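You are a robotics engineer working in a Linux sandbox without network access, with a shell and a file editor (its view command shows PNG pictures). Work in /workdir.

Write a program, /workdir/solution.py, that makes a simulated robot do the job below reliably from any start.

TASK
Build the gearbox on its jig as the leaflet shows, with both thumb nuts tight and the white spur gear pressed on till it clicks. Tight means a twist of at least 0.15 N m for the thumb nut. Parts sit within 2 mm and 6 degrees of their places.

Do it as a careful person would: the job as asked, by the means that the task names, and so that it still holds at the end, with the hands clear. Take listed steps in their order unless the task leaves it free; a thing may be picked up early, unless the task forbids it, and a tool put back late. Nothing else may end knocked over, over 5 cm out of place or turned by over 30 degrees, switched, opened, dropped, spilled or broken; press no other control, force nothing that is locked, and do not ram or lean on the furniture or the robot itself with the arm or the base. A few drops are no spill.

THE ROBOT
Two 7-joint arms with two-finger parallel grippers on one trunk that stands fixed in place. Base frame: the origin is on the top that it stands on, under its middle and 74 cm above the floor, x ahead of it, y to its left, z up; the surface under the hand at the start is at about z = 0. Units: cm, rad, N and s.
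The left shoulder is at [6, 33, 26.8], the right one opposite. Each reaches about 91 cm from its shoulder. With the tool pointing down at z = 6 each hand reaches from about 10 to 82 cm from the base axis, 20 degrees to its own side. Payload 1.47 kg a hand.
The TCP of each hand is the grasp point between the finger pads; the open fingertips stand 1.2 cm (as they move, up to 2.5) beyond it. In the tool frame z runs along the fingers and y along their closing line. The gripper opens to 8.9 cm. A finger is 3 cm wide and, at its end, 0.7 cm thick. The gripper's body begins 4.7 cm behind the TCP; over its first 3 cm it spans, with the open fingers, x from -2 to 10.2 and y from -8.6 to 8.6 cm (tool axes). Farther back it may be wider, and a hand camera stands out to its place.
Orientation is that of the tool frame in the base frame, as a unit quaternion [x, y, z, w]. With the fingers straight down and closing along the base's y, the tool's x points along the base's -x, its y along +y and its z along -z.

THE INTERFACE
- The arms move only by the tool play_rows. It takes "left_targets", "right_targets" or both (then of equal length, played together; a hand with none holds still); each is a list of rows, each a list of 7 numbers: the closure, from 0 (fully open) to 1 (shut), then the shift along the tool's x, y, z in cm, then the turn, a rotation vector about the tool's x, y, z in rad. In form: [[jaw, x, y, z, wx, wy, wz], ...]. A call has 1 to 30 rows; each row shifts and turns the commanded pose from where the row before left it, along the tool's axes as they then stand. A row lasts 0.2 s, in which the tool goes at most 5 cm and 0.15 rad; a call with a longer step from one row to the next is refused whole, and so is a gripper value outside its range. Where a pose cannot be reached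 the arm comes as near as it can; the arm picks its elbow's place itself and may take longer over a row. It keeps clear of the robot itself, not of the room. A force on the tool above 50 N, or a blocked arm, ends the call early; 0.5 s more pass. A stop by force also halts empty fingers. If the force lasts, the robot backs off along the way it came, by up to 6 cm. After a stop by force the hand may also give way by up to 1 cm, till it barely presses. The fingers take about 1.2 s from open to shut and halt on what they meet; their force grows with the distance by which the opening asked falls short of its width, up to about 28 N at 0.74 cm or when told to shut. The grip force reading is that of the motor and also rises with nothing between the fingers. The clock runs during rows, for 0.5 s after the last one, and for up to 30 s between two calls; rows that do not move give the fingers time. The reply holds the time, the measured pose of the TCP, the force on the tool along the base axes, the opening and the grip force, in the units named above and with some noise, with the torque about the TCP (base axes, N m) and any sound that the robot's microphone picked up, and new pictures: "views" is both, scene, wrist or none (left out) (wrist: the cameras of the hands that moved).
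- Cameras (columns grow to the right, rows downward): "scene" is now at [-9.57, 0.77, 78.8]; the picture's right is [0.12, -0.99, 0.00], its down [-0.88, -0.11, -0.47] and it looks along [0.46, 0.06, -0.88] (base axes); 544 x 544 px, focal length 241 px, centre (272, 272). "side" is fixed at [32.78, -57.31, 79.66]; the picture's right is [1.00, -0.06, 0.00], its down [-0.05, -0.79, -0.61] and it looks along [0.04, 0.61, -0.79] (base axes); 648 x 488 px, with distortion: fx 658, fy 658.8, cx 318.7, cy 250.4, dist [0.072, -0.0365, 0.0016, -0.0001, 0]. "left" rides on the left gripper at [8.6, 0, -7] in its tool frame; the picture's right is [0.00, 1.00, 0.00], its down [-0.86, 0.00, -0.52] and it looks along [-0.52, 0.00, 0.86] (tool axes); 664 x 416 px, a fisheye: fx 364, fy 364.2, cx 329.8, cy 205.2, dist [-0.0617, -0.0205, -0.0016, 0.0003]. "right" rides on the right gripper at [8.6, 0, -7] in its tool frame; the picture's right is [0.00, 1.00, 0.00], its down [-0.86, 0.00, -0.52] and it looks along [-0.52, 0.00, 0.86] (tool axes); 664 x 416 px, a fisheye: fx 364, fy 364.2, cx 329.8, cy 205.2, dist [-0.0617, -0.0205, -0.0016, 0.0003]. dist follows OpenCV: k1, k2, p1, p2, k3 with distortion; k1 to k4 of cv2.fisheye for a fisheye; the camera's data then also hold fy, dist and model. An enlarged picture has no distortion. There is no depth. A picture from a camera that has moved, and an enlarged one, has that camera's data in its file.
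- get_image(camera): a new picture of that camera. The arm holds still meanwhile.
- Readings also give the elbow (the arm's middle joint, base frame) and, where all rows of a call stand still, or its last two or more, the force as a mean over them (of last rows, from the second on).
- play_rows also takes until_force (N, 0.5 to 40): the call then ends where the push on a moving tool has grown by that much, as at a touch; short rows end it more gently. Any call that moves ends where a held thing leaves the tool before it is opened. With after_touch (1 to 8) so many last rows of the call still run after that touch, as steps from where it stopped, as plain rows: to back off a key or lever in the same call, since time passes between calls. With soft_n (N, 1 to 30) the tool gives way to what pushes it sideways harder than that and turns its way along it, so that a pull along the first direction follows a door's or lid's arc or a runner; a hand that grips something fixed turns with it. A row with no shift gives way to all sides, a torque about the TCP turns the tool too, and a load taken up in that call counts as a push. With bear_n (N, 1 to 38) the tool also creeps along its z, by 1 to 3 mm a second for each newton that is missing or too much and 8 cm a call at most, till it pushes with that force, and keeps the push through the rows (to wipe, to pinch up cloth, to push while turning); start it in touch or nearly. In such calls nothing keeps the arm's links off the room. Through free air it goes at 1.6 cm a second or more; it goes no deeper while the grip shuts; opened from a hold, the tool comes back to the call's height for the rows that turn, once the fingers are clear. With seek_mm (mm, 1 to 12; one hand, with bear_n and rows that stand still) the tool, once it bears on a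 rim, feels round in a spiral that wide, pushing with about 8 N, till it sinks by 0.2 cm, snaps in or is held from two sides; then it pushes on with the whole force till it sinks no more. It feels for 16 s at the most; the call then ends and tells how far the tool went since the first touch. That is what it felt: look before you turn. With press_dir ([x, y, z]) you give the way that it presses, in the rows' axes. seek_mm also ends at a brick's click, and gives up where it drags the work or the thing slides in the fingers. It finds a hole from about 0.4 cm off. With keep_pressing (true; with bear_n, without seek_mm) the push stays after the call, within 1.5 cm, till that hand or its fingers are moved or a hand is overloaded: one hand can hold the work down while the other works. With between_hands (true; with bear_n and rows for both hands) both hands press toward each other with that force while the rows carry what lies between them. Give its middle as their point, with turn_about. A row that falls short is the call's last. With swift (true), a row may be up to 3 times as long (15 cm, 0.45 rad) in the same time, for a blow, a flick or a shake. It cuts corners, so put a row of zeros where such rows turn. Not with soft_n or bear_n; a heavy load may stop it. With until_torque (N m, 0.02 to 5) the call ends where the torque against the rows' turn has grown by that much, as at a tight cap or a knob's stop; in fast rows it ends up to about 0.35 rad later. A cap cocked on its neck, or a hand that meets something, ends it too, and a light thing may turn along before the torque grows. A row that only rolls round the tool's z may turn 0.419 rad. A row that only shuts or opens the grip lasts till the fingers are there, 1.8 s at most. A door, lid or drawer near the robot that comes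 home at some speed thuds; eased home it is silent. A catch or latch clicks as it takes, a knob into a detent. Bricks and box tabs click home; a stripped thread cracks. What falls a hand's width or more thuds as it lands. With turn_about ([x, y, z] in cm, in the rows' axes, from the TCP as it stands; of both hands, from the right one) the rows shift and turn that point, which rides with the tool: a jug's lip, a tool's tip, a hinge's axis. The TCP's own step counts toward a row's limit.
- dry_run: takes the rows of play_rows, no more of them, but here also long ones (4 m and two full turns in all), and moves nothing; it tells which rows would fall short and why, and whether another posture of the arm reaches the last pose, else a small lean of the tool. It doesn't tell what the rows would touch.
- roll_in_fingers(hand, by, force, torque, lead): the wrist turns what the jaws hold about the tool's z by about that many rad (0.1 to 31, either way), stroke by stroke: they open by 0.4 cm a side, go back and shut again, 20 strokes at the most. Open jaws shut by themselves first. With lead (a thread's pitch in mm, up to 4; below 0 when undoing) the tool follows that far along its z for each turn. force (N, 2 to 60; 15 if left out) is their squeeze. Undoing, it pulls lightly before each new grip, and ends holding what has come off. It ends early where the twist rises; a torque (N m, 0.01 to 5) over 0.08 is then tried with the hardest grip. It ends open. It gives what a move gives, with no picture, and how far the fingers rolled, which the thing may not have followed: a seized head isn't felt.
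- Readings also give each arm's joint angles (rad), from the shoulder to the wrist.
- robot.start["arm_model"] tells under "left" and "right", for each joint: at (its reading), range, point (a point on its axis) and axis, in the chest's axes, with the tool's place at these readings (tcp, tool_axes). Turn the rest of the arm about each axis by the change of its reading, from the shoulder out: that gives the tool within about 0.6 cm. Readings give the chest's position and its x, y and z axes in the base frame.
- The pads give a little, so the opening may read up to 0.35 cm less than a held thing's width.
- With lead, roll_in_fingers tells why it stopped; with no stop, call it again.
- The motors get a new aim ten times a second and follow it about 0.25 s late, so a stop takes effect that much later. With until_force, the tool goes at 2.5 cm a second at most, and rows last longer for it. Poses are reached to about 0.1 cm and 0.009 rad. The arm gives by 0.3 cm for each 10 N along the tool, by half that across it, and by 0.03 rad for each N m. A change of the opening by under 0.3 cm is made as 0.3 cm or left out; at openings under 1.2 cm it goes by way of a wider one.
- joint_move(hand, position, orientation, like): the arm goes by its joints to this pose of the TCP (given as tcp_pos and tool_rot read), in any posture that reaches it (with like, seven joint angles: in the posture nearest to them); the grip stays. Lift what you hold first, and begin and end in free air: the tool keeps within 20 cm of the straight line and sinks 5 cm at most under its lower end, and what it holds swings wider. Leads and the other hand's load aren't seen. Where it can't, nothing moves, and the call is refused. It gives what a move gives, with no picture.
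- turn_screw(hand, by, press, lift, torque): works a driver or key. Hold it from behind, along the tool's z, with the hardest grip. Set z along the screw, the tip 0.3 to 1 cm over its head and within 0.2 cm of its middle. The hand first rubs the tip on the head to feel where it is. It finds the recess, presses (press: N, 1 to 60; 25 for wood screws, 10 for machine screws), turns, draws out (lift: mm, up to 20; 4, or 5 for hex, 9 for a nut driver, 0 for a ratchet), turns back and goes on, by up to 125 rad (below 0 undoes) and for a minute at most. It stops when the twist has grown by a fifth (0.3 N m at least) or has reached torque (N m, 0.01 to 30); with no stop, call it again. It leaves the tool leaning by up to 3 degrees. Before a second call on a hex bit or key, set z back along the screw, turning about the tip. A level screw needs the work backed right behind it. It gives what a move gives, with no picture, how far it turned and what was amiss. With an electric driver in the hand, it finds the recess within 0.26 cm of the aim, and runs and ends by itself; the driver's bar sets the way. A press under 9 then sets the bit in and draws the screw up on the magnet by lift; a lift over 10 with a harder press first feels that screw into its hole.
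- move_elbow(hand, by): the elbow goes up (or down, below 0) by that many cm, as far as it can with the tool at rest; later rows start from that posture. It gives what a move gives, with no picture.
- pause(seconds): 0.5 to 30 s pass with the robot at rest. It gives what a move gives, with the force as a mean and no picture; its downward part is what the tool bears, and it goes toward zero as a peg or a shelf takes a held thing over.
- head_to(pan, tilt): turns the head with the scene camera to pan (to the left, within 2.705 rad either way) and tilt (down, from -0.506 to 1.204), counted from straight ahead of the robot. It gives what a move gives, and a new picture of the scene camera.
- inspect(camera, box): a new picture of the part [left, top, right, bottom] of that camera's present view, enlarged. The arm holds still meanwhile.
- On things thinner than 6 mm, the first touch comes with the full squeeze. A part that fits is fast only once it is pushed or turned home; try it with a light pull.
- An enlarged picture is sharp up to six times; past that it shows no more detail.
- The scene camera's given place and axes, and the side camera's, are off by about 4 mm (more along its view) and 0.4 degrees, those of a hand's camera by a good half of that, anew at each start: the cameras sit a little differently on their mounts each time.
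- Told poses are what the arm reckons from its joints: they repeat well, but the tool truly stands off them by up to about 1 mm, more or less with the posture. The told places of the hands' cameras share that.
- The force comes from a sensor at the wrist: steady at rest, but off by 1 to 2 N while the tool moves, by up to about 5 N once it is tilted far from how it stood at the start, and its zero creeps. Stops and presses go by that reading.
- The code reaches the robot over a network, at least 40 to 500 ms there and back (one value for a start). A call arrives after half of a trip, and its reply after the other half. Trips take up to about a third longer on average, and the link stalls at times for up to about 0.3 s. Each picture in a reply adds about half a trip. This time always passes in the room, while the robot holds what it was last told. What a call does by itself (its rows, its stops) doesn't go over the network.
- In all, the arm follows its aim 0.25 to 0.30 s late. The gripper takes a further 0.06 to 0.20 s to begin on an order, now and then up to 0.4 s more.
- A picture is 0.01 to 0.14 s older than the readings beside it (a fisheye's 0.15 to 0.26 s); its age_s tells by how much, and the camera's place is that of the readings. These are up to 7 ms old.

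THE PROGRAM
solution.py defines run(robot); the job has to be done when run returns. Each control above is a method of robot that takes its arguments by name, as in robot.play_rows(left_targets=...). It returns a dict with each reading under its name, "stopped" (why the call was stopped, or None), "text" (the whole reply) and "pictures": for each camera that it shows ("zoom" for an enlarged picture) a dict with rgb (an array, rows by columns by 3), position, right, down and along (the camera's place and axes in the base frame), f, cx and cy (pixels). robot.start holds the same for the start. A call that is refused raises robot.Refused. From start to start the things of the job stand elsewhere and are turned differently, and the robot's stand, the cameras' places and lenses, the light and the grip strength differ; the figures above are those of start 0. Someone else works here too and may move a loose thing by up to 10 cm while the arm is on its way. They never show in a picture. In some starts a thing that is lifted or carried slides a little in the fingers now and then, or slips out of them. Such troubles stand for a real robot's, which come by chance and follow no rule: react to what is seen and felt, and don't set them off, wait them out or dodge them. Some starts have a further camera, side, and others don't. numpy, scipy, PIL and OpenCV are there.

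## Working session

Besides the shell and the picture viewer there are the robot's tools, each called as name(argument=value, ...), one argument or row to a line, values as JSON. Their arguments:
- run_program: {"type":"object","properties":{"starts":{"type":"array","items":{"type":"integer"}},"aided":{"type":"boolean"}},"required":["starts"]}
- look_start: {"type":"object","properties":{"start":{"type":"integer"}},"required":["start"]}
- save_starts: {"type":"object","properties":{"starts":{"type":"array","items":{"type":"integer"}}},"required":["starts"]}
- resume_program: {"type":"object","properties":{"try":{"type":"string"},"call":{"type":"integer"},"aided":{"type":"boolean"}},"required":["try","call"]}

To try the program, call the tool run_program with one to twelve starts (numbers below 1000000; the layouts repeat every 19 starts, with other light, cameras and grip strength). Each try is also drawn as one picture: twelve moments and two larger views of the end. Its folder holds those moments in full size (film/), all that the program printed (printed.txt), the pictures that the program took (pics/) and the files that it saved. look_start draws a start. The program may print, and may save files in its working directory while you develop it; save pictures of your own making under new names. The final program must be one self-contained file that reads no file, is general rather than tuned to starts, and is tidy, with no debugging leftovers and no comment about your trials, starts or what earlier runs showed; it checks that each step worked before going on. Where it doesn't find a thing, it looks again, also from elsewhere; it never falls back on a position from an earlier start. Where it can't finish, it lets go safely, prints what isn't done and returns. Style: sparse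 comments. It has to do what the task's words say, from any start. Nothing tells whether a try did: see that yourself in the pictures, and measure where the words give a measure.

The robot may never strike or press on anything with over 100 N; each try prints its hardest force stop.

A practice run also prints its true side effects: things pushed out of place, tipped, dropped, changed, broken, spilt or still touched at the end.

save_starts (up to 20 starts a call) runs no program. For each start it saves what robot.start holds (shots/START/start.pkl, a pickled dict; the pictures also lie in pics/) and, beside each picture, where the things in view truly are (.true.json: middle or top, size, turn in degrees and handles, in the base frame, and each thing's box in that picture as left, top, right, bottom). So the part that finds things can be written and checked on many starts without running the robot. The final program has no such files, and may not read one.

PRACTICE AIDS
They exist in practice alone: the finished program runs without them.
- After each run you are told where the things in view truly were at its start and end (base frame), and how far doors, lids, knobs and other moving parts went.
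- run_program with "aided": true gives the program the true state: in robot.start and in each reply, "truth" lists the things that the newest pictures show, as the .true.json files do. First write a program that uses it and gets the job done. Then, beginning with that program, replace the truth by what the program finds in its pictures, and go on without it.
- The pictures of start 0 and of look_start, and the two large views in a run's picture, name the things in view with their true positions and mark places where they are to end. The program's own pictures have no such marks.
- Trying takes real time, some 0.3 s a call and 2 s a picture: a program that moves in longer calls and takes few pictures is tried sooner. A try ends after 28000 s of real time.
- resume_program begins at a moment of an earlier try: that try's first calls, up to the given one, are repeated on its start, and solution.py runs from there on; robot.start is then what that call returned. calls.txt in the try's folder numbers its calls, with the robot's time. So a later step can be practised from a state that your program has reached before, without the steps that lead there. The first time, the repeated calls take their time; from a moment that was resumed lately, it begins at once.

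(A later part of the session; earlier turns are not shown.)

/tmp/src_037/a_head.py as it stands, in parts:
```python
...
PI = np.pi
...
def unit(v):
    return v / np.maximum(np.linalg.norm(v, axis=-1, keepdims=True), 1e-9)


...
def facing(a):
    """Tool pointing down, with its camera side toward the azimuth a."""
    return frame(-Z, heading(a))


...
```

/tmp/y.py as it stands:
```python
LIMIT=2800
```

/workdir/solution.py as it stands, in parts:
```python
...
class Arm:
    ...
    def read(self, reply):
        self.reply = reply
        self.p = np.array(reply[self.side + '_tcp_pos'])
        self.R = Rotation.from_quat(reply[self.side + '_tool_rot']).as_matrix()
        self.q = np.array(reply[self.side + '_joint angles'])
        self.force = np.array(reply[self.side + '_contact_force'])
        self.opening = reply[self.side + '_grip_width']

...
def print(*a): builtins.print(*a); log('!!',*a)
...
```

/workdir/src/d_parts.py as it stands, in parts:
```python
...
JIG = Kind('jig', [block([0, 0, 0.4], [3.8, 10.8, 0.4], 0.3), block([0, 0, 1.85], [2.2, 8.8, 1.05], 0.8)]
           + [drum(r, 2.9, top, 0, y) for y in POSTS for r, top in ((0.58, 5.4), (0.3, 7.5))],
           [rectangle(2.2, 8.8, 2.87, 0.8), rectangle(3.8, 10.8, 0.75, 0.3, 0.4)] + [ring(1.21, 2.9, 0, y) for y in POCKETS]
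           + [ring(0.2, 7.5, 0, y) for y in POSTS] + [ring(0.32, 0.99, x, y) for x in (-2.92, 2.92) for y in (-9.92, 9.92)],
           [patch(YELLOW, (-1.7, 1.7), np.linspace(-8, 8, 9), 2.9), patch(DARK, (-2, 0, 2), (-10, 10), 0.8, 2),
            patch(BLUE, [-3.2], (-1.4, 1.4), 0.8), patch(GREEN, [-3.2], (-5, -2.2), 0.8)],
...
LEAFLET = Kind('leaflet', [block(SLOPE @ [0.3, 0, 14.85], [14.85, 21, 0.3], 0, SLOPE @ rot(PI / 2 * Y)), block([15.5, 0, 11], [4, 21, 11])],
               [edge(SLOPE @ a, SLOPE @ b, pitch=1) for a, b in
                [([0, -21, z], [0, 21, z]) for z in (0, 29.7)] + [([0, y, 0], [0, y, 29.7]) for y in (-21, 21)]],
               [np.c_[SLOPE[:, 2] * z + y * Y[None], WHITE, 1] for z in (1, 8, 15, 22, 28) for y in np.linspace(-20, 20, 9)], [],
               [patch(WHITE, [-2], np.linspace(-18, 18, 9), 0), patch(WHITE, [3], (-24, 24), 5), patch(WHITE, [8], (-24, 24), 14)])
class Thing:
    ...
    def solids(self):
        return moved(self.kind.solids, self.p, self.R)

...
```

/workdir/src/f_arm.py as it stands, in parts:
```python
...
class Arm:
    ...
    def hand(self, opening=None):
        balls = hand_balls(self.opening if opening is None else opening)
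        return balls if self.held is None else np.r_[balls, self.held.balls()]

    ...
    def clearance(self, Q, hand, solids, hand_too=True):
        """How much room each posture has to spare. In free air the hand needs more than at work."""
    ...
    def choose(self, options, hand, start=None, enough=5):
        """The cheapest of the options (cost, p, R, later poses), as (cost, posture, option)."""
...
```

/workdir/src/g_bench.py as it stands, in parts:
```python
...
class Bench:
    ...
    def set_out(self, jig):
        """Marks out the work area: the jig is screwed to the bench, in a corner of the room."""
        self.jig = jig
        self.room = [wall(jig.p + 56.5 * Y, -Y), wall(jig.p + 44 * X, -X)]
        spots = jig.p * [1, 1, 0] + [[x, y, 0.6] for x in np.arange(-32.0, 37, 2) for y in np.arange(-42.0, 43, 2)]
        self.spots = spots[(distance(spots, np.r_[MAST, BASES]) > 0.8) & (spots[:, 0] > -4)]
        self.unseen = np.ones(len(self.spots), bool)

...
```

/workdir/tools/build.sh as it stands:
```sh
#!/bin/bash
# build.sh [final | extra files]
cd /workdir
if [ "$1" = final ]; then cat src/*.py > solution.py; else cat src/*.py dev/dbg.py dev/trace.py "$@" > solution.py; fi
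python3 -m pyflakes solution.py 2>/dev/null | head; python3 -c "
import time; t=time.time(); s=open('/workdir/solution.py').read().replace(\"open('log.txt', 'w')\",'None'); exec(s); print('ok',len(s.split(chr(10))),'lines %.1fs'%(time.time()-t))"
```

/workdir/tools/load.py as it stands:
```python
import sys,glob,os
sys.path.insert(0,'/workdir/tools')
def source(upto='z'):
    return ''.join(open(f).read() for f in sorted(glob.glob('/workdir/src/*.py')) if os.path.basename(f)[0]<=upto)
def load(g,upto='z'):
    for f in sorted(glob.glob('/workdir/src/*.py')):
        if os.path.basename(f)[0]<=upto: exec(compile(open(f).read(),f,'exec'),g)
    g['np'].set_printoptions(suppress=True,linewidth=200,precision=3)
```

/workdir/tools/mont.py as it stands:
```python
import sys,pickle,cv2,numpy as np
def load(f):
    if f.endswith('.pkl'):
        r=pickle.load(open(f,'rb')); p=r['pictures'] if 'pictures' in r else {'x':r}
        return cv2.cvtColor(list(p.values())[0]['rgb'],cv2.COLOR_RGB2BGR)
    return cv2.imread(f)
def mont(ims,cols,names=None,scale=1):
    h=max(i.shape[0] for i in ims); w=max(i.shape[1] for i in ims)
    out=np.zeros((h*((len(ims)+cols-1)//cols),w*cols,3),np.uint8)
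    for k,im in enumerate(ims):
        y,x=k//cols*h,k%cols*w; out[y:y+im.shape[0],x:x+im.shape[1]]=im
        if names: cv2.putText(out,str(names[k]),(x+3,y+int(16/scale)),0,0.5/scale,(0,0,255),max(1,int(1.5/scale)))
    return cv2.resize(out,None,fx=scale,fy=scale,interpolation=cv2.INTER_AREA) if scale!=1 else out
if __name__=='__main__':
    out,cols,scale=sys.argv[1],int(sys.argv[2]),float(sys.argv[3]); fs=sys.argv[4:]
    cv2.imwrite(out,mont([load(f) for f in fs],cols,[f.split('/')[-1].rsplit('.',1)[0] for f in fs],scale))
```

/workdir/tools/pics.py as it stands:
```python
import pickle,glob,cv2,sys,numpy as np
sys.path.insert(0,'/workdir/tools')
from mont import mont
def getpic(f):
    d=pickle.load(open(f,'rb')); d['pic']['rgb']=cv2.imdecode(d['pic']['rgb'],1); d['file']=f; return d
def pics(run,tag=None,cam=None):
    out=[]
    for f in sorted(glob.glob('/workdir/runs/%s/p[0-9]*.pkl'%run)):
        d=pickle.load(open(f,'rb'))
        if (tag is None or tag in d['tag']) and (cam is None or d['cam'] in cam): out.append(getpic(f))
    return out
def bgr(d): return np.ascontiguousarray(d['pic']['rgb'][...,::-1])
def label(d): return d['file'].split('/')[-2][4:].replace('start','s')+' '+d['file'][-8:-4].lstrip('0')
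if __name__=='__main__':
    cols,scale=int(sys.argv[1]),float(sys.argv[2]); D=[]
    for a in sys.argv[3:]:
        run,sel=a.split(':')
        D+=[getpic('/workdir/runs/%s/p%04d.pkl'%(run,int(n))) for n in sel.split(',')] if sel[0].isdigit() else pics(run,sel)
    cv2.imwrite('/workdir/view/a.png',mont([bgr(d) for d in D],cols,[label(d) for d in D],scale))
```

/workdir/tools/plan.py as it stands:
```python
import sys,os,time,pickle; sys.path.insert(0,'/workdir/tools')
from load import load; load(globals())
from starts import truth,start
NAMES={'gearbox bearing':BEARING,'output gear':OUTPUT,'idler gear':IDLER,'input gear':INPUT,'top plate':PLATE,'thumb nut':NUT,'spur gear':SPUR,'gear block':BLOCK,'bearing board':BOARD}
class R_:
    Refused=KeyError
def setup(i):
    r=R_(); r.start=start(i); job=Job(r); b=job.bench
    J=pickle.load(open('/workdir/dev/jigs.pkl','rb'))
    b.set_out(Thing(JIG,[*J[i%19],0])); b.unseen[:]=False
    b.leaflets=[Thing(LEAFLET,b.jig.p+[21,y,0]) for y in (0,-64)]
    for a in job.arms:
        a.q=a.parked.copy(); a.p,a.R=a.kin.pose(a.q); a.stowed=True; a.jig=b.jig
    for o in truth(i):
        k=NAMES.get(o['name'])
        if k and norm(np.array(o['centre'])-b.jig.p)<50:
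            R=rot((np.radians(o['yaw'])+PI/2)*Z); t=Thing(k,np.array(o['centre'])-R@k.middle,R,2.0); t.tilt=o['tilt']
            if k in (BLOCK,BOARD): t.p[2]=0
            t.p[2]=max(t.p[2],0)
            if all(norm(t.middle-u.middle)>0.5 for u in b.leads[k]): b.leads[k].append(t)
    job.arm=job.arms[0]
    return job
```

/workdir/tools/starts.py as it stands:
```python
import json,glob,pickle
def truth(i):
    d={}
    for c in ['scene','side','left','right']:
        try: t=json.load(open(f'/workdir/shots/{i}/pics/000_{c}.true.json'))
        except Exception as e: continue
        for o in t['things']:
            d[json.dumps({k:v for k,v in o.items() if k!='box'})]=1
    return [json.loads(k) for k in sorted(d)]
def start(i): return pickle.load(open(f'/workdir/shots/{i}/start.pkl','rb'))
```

```bash
cd /workdir; python3 tools/pics.py 4 0.7 043_start1010:429,432,448,458; for s in 1002 1010; do grep -n '!!' -B14 runs/043_start$s/log.txt | grep -v " jm \|pause" | cut -c1-190 | head -48; done
```

```text
604-   [365] t1098 play_ r [ 19.26 -32.88  10.63] f [ 0.3 -0.7  0.5] w 1.68 
605-> insert spur gear
606-   [366] pic right insert spur gear
607- check_hold: in tool [ 1.23 -0.02  3.45] axis [-0.39  0.02 -0.92] s0.59 (2.5s)
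608- insert: False (2.5s)
609-> put_down
610-   [367] pic right put_down
611- check_hold: in tool [ 1.23 -0.01  3.45] axis [-0.39  0.01 -0.92] s0.58 (2.5s)
613-   [369] t1107 play_ r [ 17.74 -16.15   3.62] f [ 0.5 -0.4  0.9] w 1.68 {'until_force': 3} stopped in row 26 (right hand): force's line, as far along as 
615-   [371] t1110 play_ r [ 17.74 -16.04   3.64] f [ 0.2 -0.4  0.5] w 2.68 
616-   [372] t1112 play_ r [ 18.19 -15.19   5.96] f [ 0.4 -0.3  0.4] w 2.68 
617-   [373] t1113 play_ r [ 18.21 -15.21   9.9 ] f [ 0.3 -0.4  0.4] w 2.68 
618:!! spur gear: the spur gear had to be set down
304-> close [9.59 6.96 2.88]
305-   [194] t466 play_ r [9.64 6.96 2.85] f [-0.1  0.2 -0.6] w 2.25 {'until_force': 4.5}
306-   [195] t467 play_ r [9.65 6.95 2.85] f [ 0.   0.3 -0.5] w 0.76 
307-   [196] t470 play_ r [9.65 7.05 5.86] f [-0.1  0.1 -1.3] w 0.76 {'until_force': 12}
308-   [197] t472 play_ r [9.6  7.01 9.71] f [ 0.   0.  -1.1] w 0.76 
309-> insert input gear
310-   [198] pic right insert input gear
311- check_hold: in tool [1.38 0.03 5.34] axis [-0.53 -0.01 -0.85] s0.61 (2.5s)
318:!! input gear: no free way for the right arm
--
433-   [266] t700 play_ r [14.67 21.89  9.73] f [ 0.1  0.  -0.4] w 2.21 
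434-> insert bearing
435-   [267] pic right insert bearing
436- check_hold: in tool [ 0.1  -0.    2.66] axis [-0.19  0.   -0.98] s0.78 (3.8s)
437- insert: False (3.8s)
438-> put_down
439-   [268] pic right put_down
440- check_hold: in tool [ 0.1  -0.    2.67] axis [-0.19 -0.   -0.98] s0.78 (4.2s)
442-   [270] t711 play_ r [31.35  3.8   2.8 ] f [0.2 0.1 0.2] w 2.21 {'until_force': 3} stopped in row 27 (right hand): force's line, as far along as 
444-   [272] t714 play_ r [31.35  3.8   2.79] f [ 0.2  0.  -0.1] w 3.19 
445-   [273] t716 play_ r [31.57  3.73  5.36] f [ 0.1  0.  -0.3] w 3.19 
446-   [274] t717 play_ r [31.5   3.74  9.66] f [ 0.2  0.  -0.3] w 3.19 
447:!! upper output bearing: the bearing had to be set down
--
712-   [434] t1432 play_ r [20.66  4.99 10.11] f [ 1.3 -0.2 -0.3] w 1.68 {'until_force': 3.5} stopped in row 15 (right hand): force's line, as far along as 
714-   [436] t1438 play_ r [20.68  4.95  9.95] f [0.9 0.2 4.4] w 1.68 {'bear_n': 4, 'soft_n': 2}
715- insert: True (40.2s)
716-   [437] t1441 play_ r [20.85  5.11  9.81] f [ 1.  -0.9 23.3] w 1.68 {'bear_n': 23, 'soft_n': 2}
717-   [438] t1443 play_ r [20.71  4.94  9.85] f [2.6 2.1 1.9] w 1.68 {'bear_n': 1.5, 'soft_n': 2}
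718-   [439] t1446 play_ r [20.95  5.16  9.78] f [ 1.5 -0.8 29.7] w 1.68 {'bear_n': 29, 'soft_n': 2}
719-   [440] t1449 play_ r [20.85  5.05  9.82] f [2.5 1.3 4.1] w 1.68 {'bear_n': 1.5, 'soft_n': 2}
720-   [441] t1452 play_ r [20.99  5.13  9.74] f [ 1.4 -0.3 36.4] w 1.68 {'bear_n': 36, 'soft_n': 2}
721-   [442] t1454 play_ r [20.9   5.01  9.79] f [2.4 2.6 3.2] w 1.68 {'bear_n': 1.5, 'soft_n': 2}
722- press_spur: False (74.0s)
723-   [443] t1456 play_ r [20.89  5.    9.8 ] f [ 1.3 -0.1  0.3] w 2.69 
724-   [444] t1458 play_ r [20.78  4.87 11.12] f [ 0.9  0.1 -0.4] w 2.69 
725-   [445] t1460 play_ r [20.86  4.92 15.3 ] f [ 1.   0.  -0.5] w 2.69 
726:!! spur gear: the spur gear is not in its place
```

View /workdir/view/a.png

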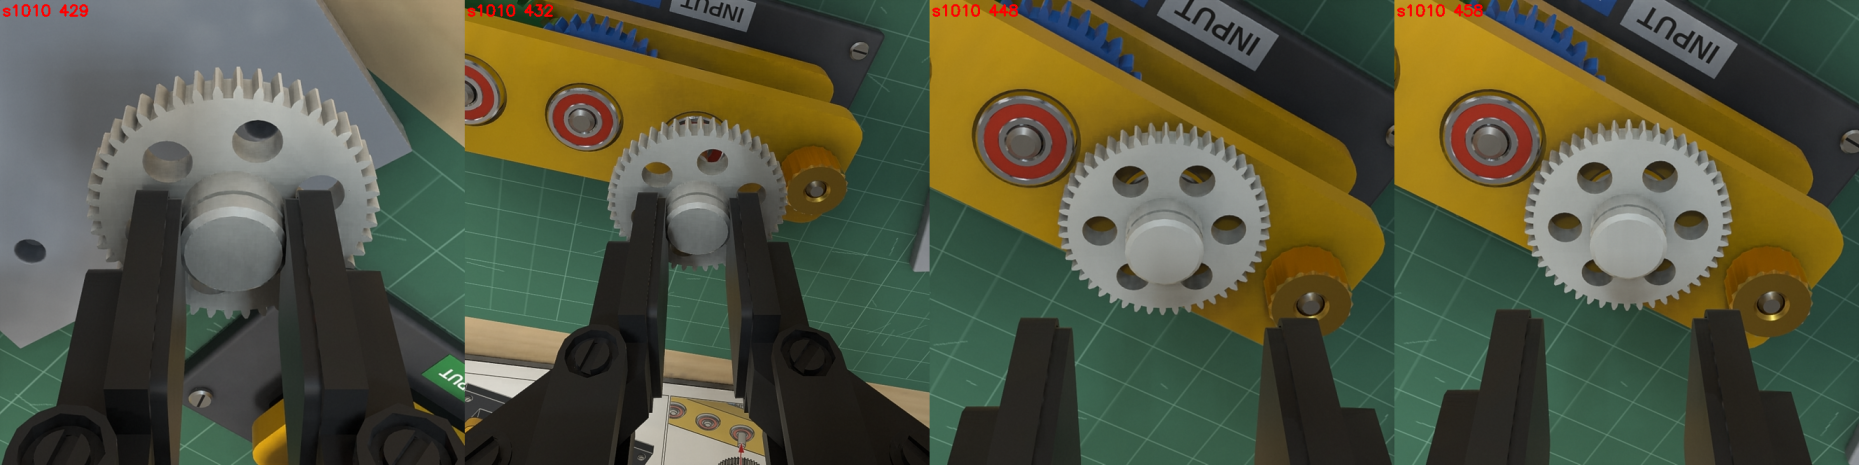

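```bash
cd /workdir; cat src/c_solid.py; sed -n 1,16p src/b_kin.py; sed -n '/^class Kinematics/,$p' src/b_kin.py; tools/build.sh final; python3 - <<'E'
import re,ast
s=open('/workdir/solution.py').read(); t=ast.parse(s)
names=set()
for n in ast.walk(t):
    if isinstance(n,(ast.FunctionDef,ast.ClassDef)): names.add(n.name)
    if isinstance(n,ast.Attribute) and isinstance(n.ctx,ast.Store): names.add(n.attr)
    if isinstance(n,ast.Name) and isinstance(n.ctx,ast.Store) and n.id.isupper(): names.add(n.id)
    if isinstance(n,ast.arg): names.add(n.arg)
print([n for n in names if len(re.findall(r'\b%s\b'%n,s))<2])
print(max(map(len,s.split('\n'))), sum(len(l)>140 for l in s.split('\n')))
print([l.strip() for l in s.split('\n') if '#' in l and '----' not in l])
E
```

```text
# ---------------------------------------------------------------- solids

def block(middle, half, corner=0.0, R=np.eye(3)):
    """A box with rounded upright edges, as one row: middle, half sizes, corner radius, axes."""
    return np.r_[middle, half, corner, R.ravel()][None]


def drum(r, z0, z1, x=0.0, y=0.0):
    return block([x, y, (z0 + z1) / 2], [r, r, (z1 - z0) / 2], r)


def moved(solids, p, R):
    axes = R @ solids[:, 7:].reshape(-1, 3, 3)
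    return np.c_[solids[:, :3] @ R.T + p, solids[:, 3:7], axes.reshape(-1, 9)]


def grown(solids, by):
    return solids + np.r_[0, 0, 0, [by] * 4, [0] * 9]


def inside_axes(points, solids, shift=True):
    axes = solids[:, 7:].reshape(-1, 3, 3)
    local = (points @ axes.transpose(1, 0, 2).reshape(3, -1)).reshape(points.shape[:-1] + (len(solids), 3))
    return local - np.einsum('mi,mij->mj', solids[:, :3], axes) if shift else local


def corner_distance(a, b):
    return np.hypot(np.maximum(a, 0), np.maximum(b, 0)) + np.minimum(np.maximum(a, b), 0)


def outline_distance(local, solids):
    r = solids[:, 6]
    return corner_distance(np.abs(local[..., 0]) - solids[:, 3] + r, np.abs(local[..., 1]) - solids[:, 4] + r) - r


def distance(points, solids):
    """Signed distance from each point to the nearest solid."""
    local = inside_axes(points, solids)
    return corner_distance(outline_distance(local, solids), np.abs(local[..., 2]) - solids[:, 5]).min(-1, initial=99)


def hidden(points, eye, solids, skin=0.03):
    """Which points have a solid between them and the eye."""
    a, d = inside_axes(points, solids), inside_axes(unit(eye - points), solids, False)
    ends = (np.array([-1, 1])[:, None, None] * (solids[:, 5] - skin) - a[..., 2]) / (d[..., 2] + 1e-9)
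    enter, leave = np.maximum(ends.min(0), 0), np.minimum(ends.max(0), norm(eye - points)[:, None])
    nearest = np.clip(-dot(a[..., :2], d[..., :2]) / (dot(d[..., :2], d[..., :2]) + 1e-9), enter, leave)
    t = np.stack([enter, nearest, leave])[..., None]
    return ((outline_distance(a + t * d, solids).min(0) < -skin) & (leave > enter)).any(1)


def behind_balls(points, eye, middles, radii):
    ray, to = unit(points - eye), middles - eye
    along = ray @ to.T
    return ((dot(to, to) - along ** 2 < radii ** 2) & (along > 0) & (along < norm(points - eye)[:, None])).any(1)


MAST = np.vstack([drum(5.3, 0, 3.2), drum(3.6, 3, 7.5), block([-1.9, 0, 8.9], [9.3, 2.45, 1.8], 0.6),
                  block([-8.2, 0, 41], [1.8, 1.8, 32], 1.8, rot(-0.245 * Y))])
HEAD = drum(8, 68, 86, -12)
BASES = np.vstack([drum(6.4, 0, 1.5, 6, y) for y in (-33, 33)])
# The robot keeps its hands out of these spaces round the arms' feet.
KEEP_OUT = np.vstack([drum(7.3, 3.4, 14, 7.3, y) for y in (-33, 33)])
BENCH = block([0, 0, -50], [300, 300, 50])


def wall(point, normal):
    """The half space behind a plane."""
    return block(np.asarray(point) - 100 * normal, [400, 400, 100], 0, frame(normal, normal[[1, 2, 0]] + 0.1))


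# ---------------------------------------------------------------- the arm's geometry

# Balls round the left arm's links, from its shoulder, with all joints at zero. The right arm mirrors it.
LINKS = [
    (0, np.r_[[[0, 0, -26.8, 6.5], [-7.5, 0, -24, 2.5]], chain([0, 0, -22], [0, 0, -10], 4, 5.1)]),
    (1, chain([0, 0, -5], [0, 0.5, 0], 2, 6.2)),
    (2, np.r_[chain([0, -7, 0], [0, -7, 11], 3, 5.8), chain([0, -3.5, 13], [0, 0, 15], 2, 5.8)]),
    (3, np.r_[chain([0, 0, 20], [2.6, -0.25, 24.6], 2, 5.8), [[5.25, -0.5, 29.3, 6.6]]]),
    (4, np.r_[chain([5.25, 6.5, 29.3], [-2.5, 6.5, 41], 3, 5.4), chain([-2.5, 2.5, 43], [-2.5, 0, 46], 2, 5.2)]),
    (5, np.r_[chain([-2.5, 0, 50], [-2.5, 4, 57], 3, 4.8), chain([-2.5, 5, 63.6], [-2.5, -0.5, 63.6], 2, 5.0)]),
    (6, chain([-10.1, 0, 62], [-10.1, 0, 71], 3, 4.8)),
]


class Kinematics:
    def __init__(self, model, chest):
        self.limits = np.array(model['range'])
        self.point, self.axis = np.array(model['point']) + chest, unit(np.array(model['axis']))
        self.tcp = np.array(model['tcp']) + chest
        self.tool = Rotation.from_matrix(np.array(model['tool_axes']).T).as_matrix()
        R, t = self.links(-np.array(model['at']))
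        self.point = np.einsum('kij,kj->ki', R[:7], self.point) + t[:7]
        self.axis = np.einsum('kij,kj->ki', R[:7], self.axis)
        self.tcp, self.tool = R[7] @ self.tcp + t[7], R[7] @ self.tool
        self.shoulder = self.point[1]
        self.owner = np.concatenate([[k] * len(b) for k, b in LINKS])
        self.balls = np.vstack([b for _, b in LINKS]) * [1, np.sign(self.shoulder[1]), 1, 1] + np.r_[self.shoulder, 0]

    def links(self, q):
        """Rotation and shift of each link, for any array of postures."""
        turns = rot(self.axis * q[..., None])
        R, t = [np.broadcast_to(np.eye(3), q.shape[:-1] + (3, 3))], [np.zeros(q.shape[:-1] + (3,))]
        for k in range(7):
            R.append(R[k] @ turns[..., k, :, :])
            t.append(t[k] + (R[k] - R[k + 1]) @ self.point[k])
        return np.stack(R, -3), np.stack(t, -2)

    def pose(self, q):
        R, t = self.links(q)
        return R[..., 7, :, :] @ self.tcp + t[..., 7, :], R[..., 7, :, :] @ self.tool

    def body(self, q, hand):
        """Middles and radii of the links' balls, followed by the hand's."""
        R, t = self.links(q)
        arm = np.einsum('...kij,kj->...ki', R[..., self.owner, :, :], self.balls[:, :3]) + t[..., self.owner, :]
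        local = hand[:, :3] @ self.tool.T + self.tcp
        tool = np.einsum('...ij,kj->...ki', R[..., 7, :, :], local) + t[..., 7:, :]
        return np.concatenate([arm, tool], -2), np.r_[self.balls[:, 3], hand[:, 3]]

    def postures(self, p, R):
        """All postures that reach a pose with the wrist bent the usual way, in steps of the last joint."""
        a = self.axis
        q7 = np.tile(np.linspace(-2.95, 2.95, 119), 2)
        branch = np.repeat([1, -1], 119)[:, None]
        R6 = R @ self.tool.T @ rot(-q7[:, None] * a[6])
        reach = p + R6 @ (self.point[5] - self.tcp) - self.shoulder
        upper, fore = self.point[3] - self.shoulder, self.point[5] - self.point[3]
        c, s = upper @ fore, upper @ np.cross(a[3], fore)
        bend = (dot(reach, reach) - upper @ upper - fore @ fore) / 2 / np.hypot(c, s)
        q4 = np.arctan2(s, c) + np.arccos(np.clip(bend, -1, 1))
        R4 = rot(q4[:, None] * a[3])
        home, a5, a6 = unit(upper + R4 @ fore), R4 @ a[4], R6 @ a[5]
        across = unit(reach) - dot(unit(reach), a6)[:, None] * a6
        k = (dot(home, a5) / np.maximum(norm(across), 1e-6))[:, None]
        forearm = k * unit(across) + branch * np.sqrt(np.clip(1 - k * k, 0, 1)) * np.cross(a6, unit(across))
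        R3 = frame(reach, forearm) @ frame(home, a5).swapaxes(1, 2)
        q1, q2 = np.arctan2(R3[:, 1, 2], R3[:, 0, 2]), np.arccos(np.clip(R3[:, 2, 2], -1, 1))
        q3 = np.arctan2(R3[:, 2, 1], -R3[:, 2, 0])
        wrist = (R3 @ R4).swapaxes(1, 2) @ R6
        m, n = wrist @ a[5], a[4] @ wrist
        q5 = np.arctan2(m @ np.cross(a[4], a[5]), m @ a[5])
        q6 = -np.arctan2(n @ np.cross(a[5], a[4]), n @ a[4])
        sense = np.sign([a[0, 2], a[1, 1], a[2, 2], 1, 1, 1, 1])
        real = (np.abs(bend) < 0.995) & (np.abs(k[:, 0]) < 1)
        q = np.vstack([np.stack([wrap(q1 + f), g * q2, wrap(q3 + f), q4, q5, q6, q7], 1)[real] * sense
                       for f, g in ((0, 1), (PI, -1))])
        return q[(self.room(q) > 0.06) & (q[:, 5] > 0.15)]

    def room(self, q):
        return np.minimum(q - self.limits[:, 0], self.limits[:, 1] - q).min(-1)

    def follow(self, q, p, R):
        """The postures that the arm slides into from q on its way to a pose, and which of them arrive."""
        q = q.copy()
        for _ in range(12):
            L, t = self.links(q)
            at = L[:, 7] @ self.tcp + t[:, 7]
            miss = np.c_[(p - at) / 30, rotvec(R @ (L[:, 7] @ self.tool).swapaxes(1, 2))]
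            if np.abs(miss).max() < 1e-3:
                break
            axes = np.einsum('nkij,kj->nki', L[:, :7], self.axis)
            points = np.einsum('nkij,kj->nki', L[:, :7], self.point) + t[:, :7]
            J = np.concatenate([np.cross(axes, at[:, None] - points) / 30, axes], 2)
            step = (J @ np.linalg.solve(J.swapaxes(1, 2) @ J + 1e-4 * np.eye(6), miss[..., None]))[..., 0]
            q += step / np.maximum(1, np.abs(step).max(1, keepdims=True) / 0.2)
        return q, (np.abs(miss).max(1) < 3e-3) & (self.room(q) > 0.03)
ok 2097 lines 0.7s
['run']
145 3
["# Balls round the left arm's links, from its shoulder, with all joints at zero. The right arm mirrors it.", "# The robot keeps its hands out of these spaces round the arms' feet.", 'if kind in (INPUT, NUT):  # Bare metal shows its own colour only where it mirrors the ceiling.', "if self.arm is None:  # Close by, the hand's shadow would spoil the comparison with the surroundings.", 'if fallen:  # From afar, a steel gear on its side is little more than a patch of stripes.', '# Scores from which a thing counts as possibly and as surely seen from afar, and as seen from close by.', '# Places on the jig that look like a loose part: its yellow block, and the grey label.', '# Where a part can be held: radius, height on its axis, and how far the fingertips reach past that point.', '# It goes into the gearbox by the first hold; the second serves to turn it upright.', '# How far above its seat a part first meets the gearbox, and how far above it the fingers can let go.', '# To be turned over, a nut is let go from just above the bench.', 'NUT_RUN = 32  # A nut that goes tight after less of a turn may be cocked on its stud.', '# The score from which a part counts as seen on its seat, and from how high up it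 can still be brought home.', 'if kind is NUT:  # It counts as upright, unless it was left otherwise.', 'upset = kind is NUT and arm.p[2] < p[2] + 0.25  # Upside down, a nut slides past the thread.', 'ray = unit(seen.middle - view.eye)  # The picture tells least along the line of sight.']
```

```bash
cd /workdir; cp solution.py dev/final_v1.py; tools/build.sh /tmp/y.py
```

```text
ok 2184 lines 0.5s
!! ok 2184 lines 0.5s
```

run_program(
  starts=[1008,1009,1016,1018],
  aided=false,
)

```text
start 1008: the program ran to its end; ended at 1424 s after 416 calls; force stops 0; side effects: none; picture: runs/044_start1008/film.png
truly, at the start (base frame, cm): gearbox bearing middle [22.3, 58.3, 1.7], turned -98.0 degrees; gearbox bearing middle [27.0, 57.7, 1.7], turned -98.0 degrees; gearbox bearing middle [31.8, 57.0, 1.7], turned -98.0 degrees; gearbox bearing middle [21.6, 53.5, 1.7], turned -98.0 degrees; gearbox bearing middle [26.4, 52.9, 1.7], turned -98.0 degrees; gearbox bearing middle [31.2, 52.3, 1.7], turned -98.0 degrees; output gear middle [34.9, 36.2, 2.1], turned -29.0 degrees; idler gear middle [12.0, 18.0, 1.8], turned 57.0 degrees; input gear middle [49.2, 11.4, 2.6], turned -5.0 degrees; top plate middle [7.6, 55.7, 0.5], turned -67.0 degrees; thumb nut middle [15.1, 30.6, 0.6], turned 32.0 degrees; thumb nut middle [37.7, 12.0, 0.6], turned -33.0 degrees; spur gear middle [32.8, 25.1, 0.8], turned -43.0 degrees; gearbox leaflet middle [52.0, 38.6, 13.3], turned -95.0 degrees; light bar middle [40.5, -10.0, 1.1], turned 0.0 degrees; bearing board middle [26.7, 55.3, 0.8], turned -98.0 degrees
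truly, at the end (base frame, cm): gearbox bearing middle [24.5, 31.0, 6.2], turned -82.0 degrees; gearbox bearing middle [24.5, 34.6, 2.8], turned -52.0 degrees; gearbox bearing middle [24.6, 27.4, 6.2], turned -83.0 degrees; gearbox bearing middle [24.5, 34.6, 6.2], turned -99.0 degrees; gearbox bearing middle [24.5, 27.4, 2.8], turned -67.0 degrees; gearbox bearing middle [24.5, 31.0, 2.8], turned -68.0 degrees; output gear middle [24.5, 27.4, 4.6], turned -37.0 degrees; idler gear middle [24.5, 31.0, 4.6], turned 37.0 degrees; input gear middle [24.6, 34.6, 5.1], turned 61.0 degrees; top plate middle [24.6, 31.0, 5.9], turned -90.0 degrees; thumb nut middle [24.5, 38.6, 6.9], turned 2.0 degrees; thumb nut middle [24.5, 23.4, 6.9], turned -74.0 degrees; spur gear middle [24.6, 34.6, 7.4], turned -78.0 degrees
right thumb nut: the thumb nut could not be grasped where it lay
left thumb nut: the thumb nut could not be grasped where it lay

start 1009: the program ran to its end; ended at 1052 s after 170 calls; force stops 0; side effects: none; picture: runs/044_start1009/film.png
truly, at the start (base frame, cm): gearbox bearing middle [13.4, 59.1, 1.7], turned -82.0 degrees; gearbox bearing middle [18.1, 59.8, 1.7], turned -82.0 degrees; gearbox bearing middle [22.9, 60.5, 1.7], turned -82.0 degrees; gearbox bearing middle [14.0, 54.4, 1.7], turned -82.0 degrees; gearbox bearing middle [18.8, 55.0, 1.7], turned -82.0 degrees; gearbox bearing middle [23.5, 55.7, 1.7], turned -82.0 degrees; output gear middle [47.1, 16.8, 2.1], turned -119.0 degrees; idler gear middle [9.8, 13.9, 2.1], turned -168.0 degrees; input gear middle [23.2, 43.2, 2.6], turned 135.0 degrees; top plate middle [40.2, 35.1, 0.5], turned -111.0 degrees; thumb nut middle [17.2, 36.3, 0.6], turned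 -160.0 degrees; thumb nut middle [37.9, 56.0, 0.6], turned 163.0 degrees; spur gear middle [24.2, 32.4, 1.3], turned 117.0 degrees; light bar middle [45.5, -5.0, 1.1], turned 0.0 degrees; clamp nut middle [40.0, -8.0, 0.6], turned -90.0 degrees; sand board middle [29.0, -1.1, 1.7], turned 0.0 degrees
truly, at the end (base frame, cm): gearbox bearing middle [13.4, 59.1, 1.7], turned -82.0 degrees; gearbox bearing middle [29.5, 39.6, 2.8], turned -121.0 degrees; gearbox bearing middle [29.5, 36.0, 2.8], turned -112.0 degrees; gearbox bearing middle [14.0, 54.4, 1.7], turned -82.0 degrees; gearbox bearing middle [18.8, 55.0, 1.7], turned -82.0 degrees; gearbox bearing middle [29.5, 32.4, 2.8], turned -143.0 degrees; output gear middle [29.5, 32.4, 4.6], turned -111.0 degrees; idler gear middle [9.6, 7.7, 1.8], turned -171.0 degrees; input gear middle [23.2, 43.2, 2.6], turned 135.0 degrees; top plate middle [40.2, 35.1, 0.5], turned -111.0 degrees; thumb nut middle [17.2, 36.3, 0.6], turned -160.0 degrees; thumb nut middle [37.9, 56.0, 0.6], turned 163.0 degrees; spur gear middle [24.2, 32.4, 1.3], turned 117.0 degrees
idler gear: the idler gear is no longer there
idler gear: the right arm cannot get over the jig
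idler gear: the right arm cannot get over the jig
idler gear: the right arm cannot get over the jig
idler gear: the right arm cannot get over the jig
idler gear: the right arm cannot get over the jig
idler gear: the right arm cannot get over the jig
idler gear: the right arm cannot get over the jig
idler gear: the right arm cannot get over the jig
idler gear: the right arm cannot get over the jig
idler gear: the right arm cannot get over the jig
idler gear: the right arm cannot get over the jig
idler gear: the right arm cannot get over the jig
idler gear: the right arm cannot get over the jig
idler gear: the right arm cannot get over the jig
idler gear: the right arm cannot get over the jig
idler gear: the right arm cannot get over the jig
idler gear: the right arm cannot get over the jig
idler gear: the right arm cannot get over the jig
idler gear: the right arm cannot get over the jig
idler gear: the right arm cannot get over the jig
idler gear: the right arm cannot get over the jig
idler gear: the right arm cannot get over the jig
idler gear: the right arm cannot get over the jig
Stopped: gave up on the idler gear. Not done: idler gear, input gear, top plate, upper output bearing, upper idler bearing, upper input bearing, right thumb nut, left thumb nut, spur gear.

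start 1016: the program ran to its end; ended at 1184 s after 385 calls; force stops 0; side effects: none; picture: runs/044_start1016/film.png
truly, at the start (base frame, cm): gearbox bearing middle [22.0, 25.9, 1.7], turned -115.0 degrees; gearbox bearing middle [26.3, 23.9, 1.7], turned -115.0 degrees; gearbox bearing middle [30.7, 21.8, 1.7], turned -115.0 degrees; gearbox bearing middle [20.0, 21.6, 1.7], turned -115.0 degrees; gearbox bearing middle [24.3, 19.5, 1.7], turned -115.0 degrees; gearbox bearing middle [28.7, 17.5, 1.7], turned -115.0 degrees; output gear middle [12.3, 5.4, 2.1], turned -62.0 degrees; idler gear middle [10.2, -10.4, 2.1], turned 57.0 degrees; input gear middle [31.0, -6.4, 2.6], turned 101.0 degrees; top plate middle [39.0, 5.0, 0.5], turned -90.0 degrees; thumb nut middle [17.9, 30.9, 0.6], turned -175.0 degrees; thumb nut middle [41.3, -10.5, 0.6], turned 61.0 degrees; spur gear middle [35.8, -27.5, 0.8], turned 6.0 degrees; gearbox leaflet middle [57.2, 3.7, 13.3], turned -89.0 degrees; bearing board middle [25.3, 21.7, 0.8], turned -115.0 degrees; gear block middle [26.3, -19.0, 0.6], turned -90.0 degrees
truly, at the end (base frame, cm): gearbox bearing middle [24.5, 4.6, 6.2], turned -143.0 degrees; gearbox bearing middle [24.5, 1.1, 6.2], turned -83.0 degrees; gearbox bearing middle [24.5, -2.6, 6.2], turned -143.0 degrees; gearbox bearing middle [24.5, 4.6, 2.8], turned -99.0 degrees; gearbox bearing middle [24.5, 1.0, 2.8], turned -151.0 degrees; gearbox bearing middle [24.5, -2.6, 2.8], turned -129.0 degrees; output gear middle [24.5, -2.6, 4.6], turned -89.0 degrees; idler gear middle [24.5, 1.0, 4.6], turned 85.0 degrees; input gear middle [24.5, 4.6, 5.1], turned 104.0 degrees; top plate middle [24.5, 1.1, 5.9], turned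 -90.0 degrees; thumb nut middle [24.5, 8.6, 6.9], turned -156.0 degrees; thumb nut middle [24.5, -6.6, 6.9], turned 75.0 degrees; spur gear middle [24.5, 4.6, 7.4], turned 31.0 degrees
idler gear: the idler gear is no longer there
idler gear: the idler gear is not where it was

start 1018: the program ran to its end; ended at 1171 s after 397 calls; force stops 0; side effects: none; picture: runs/044_start1018/film.png
truly, at the start (base frame, cm): gearbox bearing middle [23.4, 20.2, 1.7], turned -118.0 degrees; gearbox bearing middle [27.7, 18.0, 1.7], turned -118.0 degrees; gearbox bearing middle [31.9, 15.7, 1.7], turned -118.0 degrees; gearbox bearing middle [21.2, 16.0, 1.7], turned -118.0 degrees; gearbox bearing middle [25.4, 13.7, 1.7], turned -118.0 degrees; gearbox bearing middle [29.6, 11.5, 1.7], turned -118.0 degrees; output gear middle [40.3, -13.0, 2.1], turned -170.0 degrees; idler gear middle [21.9, -21.1, 2.1], turned -170.0 degrees; input gear middle [38.3, -38.3, 2.6], turned -2.0 degrees; top plate middle [32.7, -7.8, 0.5], turned -87.0 degrees; thumb nut middle [36.5, 5.0, 0.6], turned -102.0 degrees; thumb nut middle [41.0, 4.9, 0.6], turned 72.0 degrees; spur gear middle [37.9, -22.6, 0.8], turned 171.0 degrees; gearbox leaflet middle [54.8, -16.3, 13.3], turned -89.0 degrees; bearing board middle [26.5, 15.8, 0.8], turned -118.0 degrees; gear block middle [26.3, -29.0, 0.6], turned -90.0 degrees
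truly, at the end (base frame, cm): gearbox bearing middle [24.5, -5.4, 6.2], turned -128.0 degrees; gearbox bearing middle [24.5, -9.0, 6.2], turned -86.0 degrees; gearbox bearing middle [24.6, -12.6, 6.2], turned -87.0 degrees; gearbox bearing middle [24.5, -5.4, 2.8], turned -175.0 degrees; gearbox bearing middle [24.5, -9.0, 2.8], turned -149.0 degrees; gearbox bearing middle [24.5, -12.6, 2.8], turned -177.0 degrees; output gear middle [24.5, -12.6, 4.6], turned -148.0 degrees; idler gear middle [24.5, -9.0, 4.6], turned 156.0 degrees; input gear middle [24.5, -5.4, 5.1], turned 32.0 degrees; top plate middle [24.6, -9.0, 5.9], turned 90.0 degrees; thumb nut middle [24.5, -16.6, 6.9], turned -88.0 degrees; thumb nut middle [24.5, -1.4, 6.9], turned 77.0 degrees; spur gear middle [24.5, -5.4, 7.4], turned -163.0 degrees
top plate: the top plate slipped out
left thumb nut: the thumb nut slipped out
```

```bash
cd /workdir; sed -n 1,30p runs/044_start1009/log.txt | cut -c1-200 | grep -v "pic scene"; n=$(grep -n "MOUNT idler" runs/044_start1009/log.txt | head -1 | cut -d: -f1); W=200 tools/lg 044_start1009 $n $((n+75)) | cut -c1-200; grep -n '!!' -B9 runs/044_start1008/log.txt | grep -v " jm \|pause" | cut -c1-190
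```

```text
   [1] t2 jm l [27.97 54.82 53.61] [-0.74 -0.59 -0.02  1.74 -0.01  1.69  0.81]
   [2] t4 jm l [17.69 32.99 66.15] [ 0.   -0.9  -0.    1.45  0.    2.   -0.  ]
   [3] t6 jm r [50.95 -9.36 42.04] [ 0.28  0.03  0.25  1.49 -0.09  1.49 -1.82]
   [4] t8 jm r [ 44.03 -19.46  54.5 ] [ 0.17 -0.28  0.18  1.48 -0.07  1.66 -1.21]
   [5] t10 jm r [ 32.27 -27.77  62.84] [ 0.09 -0.59  0.09  1.47 -0.04  1.83 -0.6 ]
   [6] t12 jm r [ 17.68 -33.02  66.14] [ 0.   -0.9  -0.    1.45 -0.    2.   -0.  ]
 find_jig: jig[29.78 36.25  3.75] t0 s0.93['leafl[49.32 44.05 11.  ] t0 s0.69', 'leafl[ 52.35 -28.7   11.  ] t0 s0.69'] (18.0s)
   [8] t24 jm l [35.47 35.72 42.86] [-0.02 -0.8  -0.04  2.21 -0.04  1.44 -1.13]
   [9] t27 jm l [29.77 36.24 12.  ] [-0.09 -0.7  -0.05  2.97 -0.05  0.88 -2.3 ]
   [10] pic left 
   [11] t30 jm l [29.78 36.24 12.  ] [-0.08 -0.7  -0.06  2.96 -0.05  0.88 -0.76]
   [12] pic left 
   [13] t34 jm l [29.78 36.25 12.  ] [-0.1  -0.7  -0.04  2.96 -0.04  0.88  0.76]
   [14] pic left 
   [15] t37 jm l [29.77 36.25 12.  ] [-0.07 -0.7  -0.08  2.96 -0.07  0.88  2.32]
   [16] pic left 
 use: left [29.54 36.03  0.  ] [ 0.06 -0.2  -0.  ] mount [-0.06 -0.08 -0.04  0.23 -0.24  0.05][0.7  0.65 0.69 0.65] (31.8s)
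   [17] t43 jm l [35.45 36.09 42.8 ] [-0.05 -0.8  -0.03  2.21 -0.03  1.44  1.15]
   [18] t45 jm l [17.69 32.99 66.15] [ 0.   -0.9   0.    1.45  0.    2.   -0.  ]
> survey
> MOUNT idler gear
> take idler[9.88 13.86 2.09] t23 s0.76
 plan_grasp: right 1.72 hold 0 open 2.2 direct 1 pitch 0.00 tilt 0.40
 plan_grasp: left 1.78 hold 0 open 2.2 direct 1 pitch 0.00 tilt 0.40
 [127] t310 jm l [10.56 12.68 11.29]
 pic128 locate: idler[9.79 13.97 1.98] t0 s0.80
 plan_grasp: right 1.47 hold 0 open 2.2 direct 1 pitch 0.00 tilt 0.00
 plan_grasp: left 1.53 hold 0 open 2.2 direct 1 pitch 0.20 tilt 0.20
 [129] t331 l [10.57 12.68 11.25] f [0.4 0.1 0.2] w 2.16 
 [130] t333 jm l [10.65 13.64 9.75]
 pic131 sharpen: idler[9.99 13.77 1.71] t4 s0.03
!! idler gear: the idler gear is no longer there
> recover
 [132] t336 l [10.67 13.65 9.71] f [0.1 -0.1 0.] w 2.16 
> MOUNT idler gear
> take idler[9.81 13.93 2.05] t0 s2.00
 plan_grasp: right 1.48 hold 0 open 2.2 direct 1 pitch 0.00 tilt 0.00
 plan_grasp: left 1.27 hold 0 open 2.2 direct 1 pitch 0.20 tilt 0.20
 [133] t350 jm l [10.76 12.97 11.24]
 pic134 locate: idler[7.86 12.98 4.43] t18 s0.07
> glance [9.81 13.93 2.05]
 [135] t357 jm l [23.29 12.23 42.17]
 [136] t359 jm l [17.69 32.99 66.15]
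!! idler gear: the right arm cannot get over the jig
> recover
 [137] t361 r [17.68 -33.03 66.15] f [0.5 0.3 0.3] w 8.88 
> MOUNT idler gear
> survey
 pic138 pic139 pic140 pic141 pic142 pic143 pic144 pic145 pic146 pic147 absorb: gear [31,16,0.6:1.47 42,-4,0.6:1.21] beari[18,58,0.6:1.19 32,18,0.6:1.09] top p[40,35,0.5:1.49] idler[9,7,2.0:0.85] outpu
 survey: err [-0.3 -0.13 -0.]
> take idler[9.47 7.44 1.97] t39 s0.85
 plan_grasp: right 2.47 hold 0 open 2.2 direct 1 pitch 0.40 tilt 0.30
 plan_grasp: left 3.20 hold 0 open 2.2 direct 1 pitch 0.80 tilt 0.19
!! idler gear: the right arm cannot get over the jig
> recover
 [148] t397 r [17.68 -33.03 66.15] f [0.6 0.3 0.2] w 8.88 
> MOUNT idler gear
> take idler[9.47 7.44 1.97] t39 s0.85
 plan_grasp: right 2.47 hold 0 open 2.2 direct 1 pitch 0.40 tilt 0.30
 plan_grasp: left 3.20 hold 0 open 2.2 direct 1 pitch 0.80 tilt 0.19
!! idler gear: the right arm cannot get over the jig
> recover
 [149] t428 r [17.68 -33.03 66.14] f [0.7 0.3 0.3] w 8.88 
> MOUNT idler gear
> take idler[9.47 7.44 1.97] t39 s0.85
 plan_grasp: right 2.47 hold 0 open 2.2 direct 1 pitch 0.40 tilt 0.30
 plan_grasp: left 3.20 hold 0 open 2.2 direct 1 pitch 0.80 tilt 0.19
!! idler gear: the right arm cannot get over the jig
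> recover
 [150] t460 r [17.68 -33.03 66.15] f [0.5 0.5 0.4] w 8.88 
> MOUNT idler gear
> take idler[9.47 7.44 1.97] t39 s0.85
 plan_grasp: right 2.47 hold 0 open 2.2 direct 1 pitch 0.40 tilt 0.30
 plan_grasp: left 3.20 hold 0 open 2.2 direct 1 pitch 0.80 tilt 0.19
!! idler gear: the right arm cannot get over the jig
> recover
 [151] t491 r [17.68 -33.03 66.14] f [0.5 0.4 0.5] w 8.88 
> MOUNT idler gear
> take idler[9.47 7.44 1.97] t39 s0.85
 plan_grasp: right 2.47 hold 0 open 2.2 direct 1 pitch 0.40 tilt 0.30
 plan_grasp: left 3.20 hold 0 open 2.2 direct 1 pitch 0.80 tilt 0.19
!! idler gear: the right arm cannot get over the jig
> recover
533-> MOUNT right thumb nut
534-> take thumb[15.31 30.46  0.6 ] t0 s1.30
535- plan_grasp: left inf  (3.4s)
536- plan_grasp: right inf  (3.3s)
538-   [316] pic left take thumb[15.31 30.46  0.6 ] t0 s1.30
539- locate: thumb[15.25 30.56  0.66] t1 s0.82 (1.6s)
540- plan_grasp: left inf  (3.0s)
541- plan_grasp: right inf  (3.2s)
542:!! right thumb nut: the thumb nut could not be grasped where it lay
--
608-   [355] t1142 play_ l [17.61 25.62  9.08] f [ 0.2  0.  -0.9] w 0.0 
609-> glance [16.31 26.2   0.56]
614-   [360] pic left glance [16.31 26.2   0.56]
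615- absorb: gear [17,7,0.6:1.12 36,-5,0.6:1.02] beari[27,55,0.6:1.25] top p[] idler[] outpu[] spur [33,25,0.8:1.10 22,52,2.3:0.71] beari[] thumb[16,26,0.6:1.35] input[] unseen 182 (4.8s)
616- drag: dragged (45.3s)
617:!! left thumb nut: the thumb nut could not be grasped where it lay
```

```bash
cd /workdir; grep -h "use: " runs/0[23]*_start{1,2,20,21,39,40,77,116}/log.txt 2>/dev/null | cut -c1-150; cat > /tmp/u1.py <<'E'
exec(open('/workdir/tools/plan.py').read())
job=setup(2); bench=job.bench
for jp,lf in (([29.54,36.03,0],[49.32,44.05]),([29.5,36,0],[50.5,36]),([24.5,31,0],[45.5,38]),([24.5,-9,0],[45.5,-16]),([29.5,46,0],[50.5,46]),([34.5,-36,0],[55.5,-36])):
    jig=Thing(JIG,jp); bench.set_out(jig); bench.leaflets=[Thing(LEAFLET,[*lf,0]),Thing(LEAFLET,[lf[0],lf[1]-70,0])]
    for arm in job.arms:
        out=[]
        for up,far in ((12,0),(16,3),(20,6),(13,-4),(14,-8),(16,-12),(18,-17)):
            options=[(0,jig.p+up*Z+far*unit((jig.p-arm.kin.shoulder)*[1,1,0]),facing(a),()) for a in np.arange(8)*PI/4]
            c,q,o=arm.choose(options,arm.hand())
            n=0 if q is None else sum(arm.clearance(np.r_[q[:6],r][None],arm.hand(),bench.solids())[0]>0 for r in (-2.3,-.77,.77,2.3))
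            out.append('%.1f/%d'%(c,n))
        print(jp,arm.side,out)
E
python3 /tmp/u1.py
```

```text
 use: left [24.47 31.17  0.  ] [ 0.27 -0.04  0.38] mount [ 0.03 -0.14  0.01 -0.2   0.44  0.06][0.51 0.66 0.73 0.71] (22.4s)
 use: right [24.5  30.98  0.  ] [ 0.04  0.11 -0.28] mount [-0.04 -0.1  -0.14  0.25  0.37  0.02][0.39 0.38 0.38 0.18] (26.1s)
 use: left [24.48 31.17  0.  ] [ 0.57 -0.07  0.26] mount [ 0.08 -0.15  0.03 -0.26  0.24  0.04][0.7  0.72 0.72 0.74] (23.2s)
 use: right [24.51 31.06  0.  ] [ 0.17 -0.37 -0.45] mount [ 0.03 -0.15 -0.32 -0.1   0.32  0.05][0.3  0.35 0.35 0.27] (25.7s)
 use: left [29.54 36.09  0.  ] [ 0.34  0.   -0.23] mount [ 0.05  0.07 -0.43  0.12 -0.23 -0.01][0.39 0.56 0.56 0.58] (28.1s)
 use: left [24.48 31.01 -0.  ] [ 0.01  0.04 -0.26] mount [-0.09 -0.15  0.2  -0.34  0.05  0.05][0.66 0.71 0.69 0.69] (27.7s)
 use: right [24.51 31.02  0.  ] [ 0.24  0.03 -0.15] mount [-0.43  0.11  0.5  -0.   -0.27  0.  ][0.65 0.59 0.63 0.64] (29.4s)
 use: left [24.47 31.01 -0.  ] [0.01 0.   0.25] mount [-0.13  0.21  0.03  0.24  0.59 -0.04][0.65 0.65 0.68 0.72] (33.0s)
 use: right [24.51 31.05  0.  ] [-0.    0.08 -0.37] mount [ 0.02 -0.14 -0.   -0.34 -0.07 -0.01][0.49 0.53 0.53 0.29] (31.2s)
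 use: left [29.46 36.    0.  ] [-0.04  0.08 -0.13] mount [ 0.09  0.08  0.18 -0.28 -0.06 -0.03][0.61 0.68 0.69 0.7 ] (33.2s)
[29.54, 36.03, 0] left ['1.2/4', '0.6/4', '0.6/4', '1.4/4', '1.7/4', 'inf/0', 'inf/0']
[29.54, 36.03, 0] right ['inf/0', 'inf/0', 'inf/0', '1.3/4', '1.1/4', '1.1/4', '1.0/4']
[29.5, 36, 0] left ['1.2/4', '0.6/4', '0.6/4', '1.4/4', '1.7/4', 'inf/0', 'inf/0']
[29.5, 36, 0] right ['inf/0', 'inf/0', 'inf/0', '1.3/4', '1.1/4', '1.1/4', '1.0/4']
[24.5, 31, 0] left ['1.6/4', '1.0/4', '0.6/4', '2.3/1', 'inf/0', 'inf/0', 'inf/0']
[24.5, 31, 0] right ['1.2/4', '1.3/4', 'inf/0', '1.1/4', '1.0/4', '1.0/4', '0.9/3']
[24.5, -9, 0] left ['0.9/4', '0.9/4', '0.9/4', '0.9/4', '0.8/4', '0.8/4', '0.8/4']
[24.5, -9, 0] right ['0.8/4', '0.7/4', '0.7/4', '1.0/4', '1.2/4', '1.4/4', '1.9/2']
[29.5, 46, 0] left ['0.9/4', '0.7/4', '0.6/4', '1.2/4', '1.5/4', '1.7/4', 'inf/0']
[29.5, 46, 0] right ['inf/0', 'inf/0', 'inf/0', 'inf/0', 'inf/0', '1.4/4', '1.2/4']
[34.5, -36, 0] left ['inf/0', 'inf/0', 'inf/0', 'inf/0', 'inf/0', 'inf/0', 'inf/0']
[34.5, -36, 0] right ['0.7/4', '0.6/4', '0.6/4', '1.0/4', '1.3/4', '1.4/4', 'inf/0']
```

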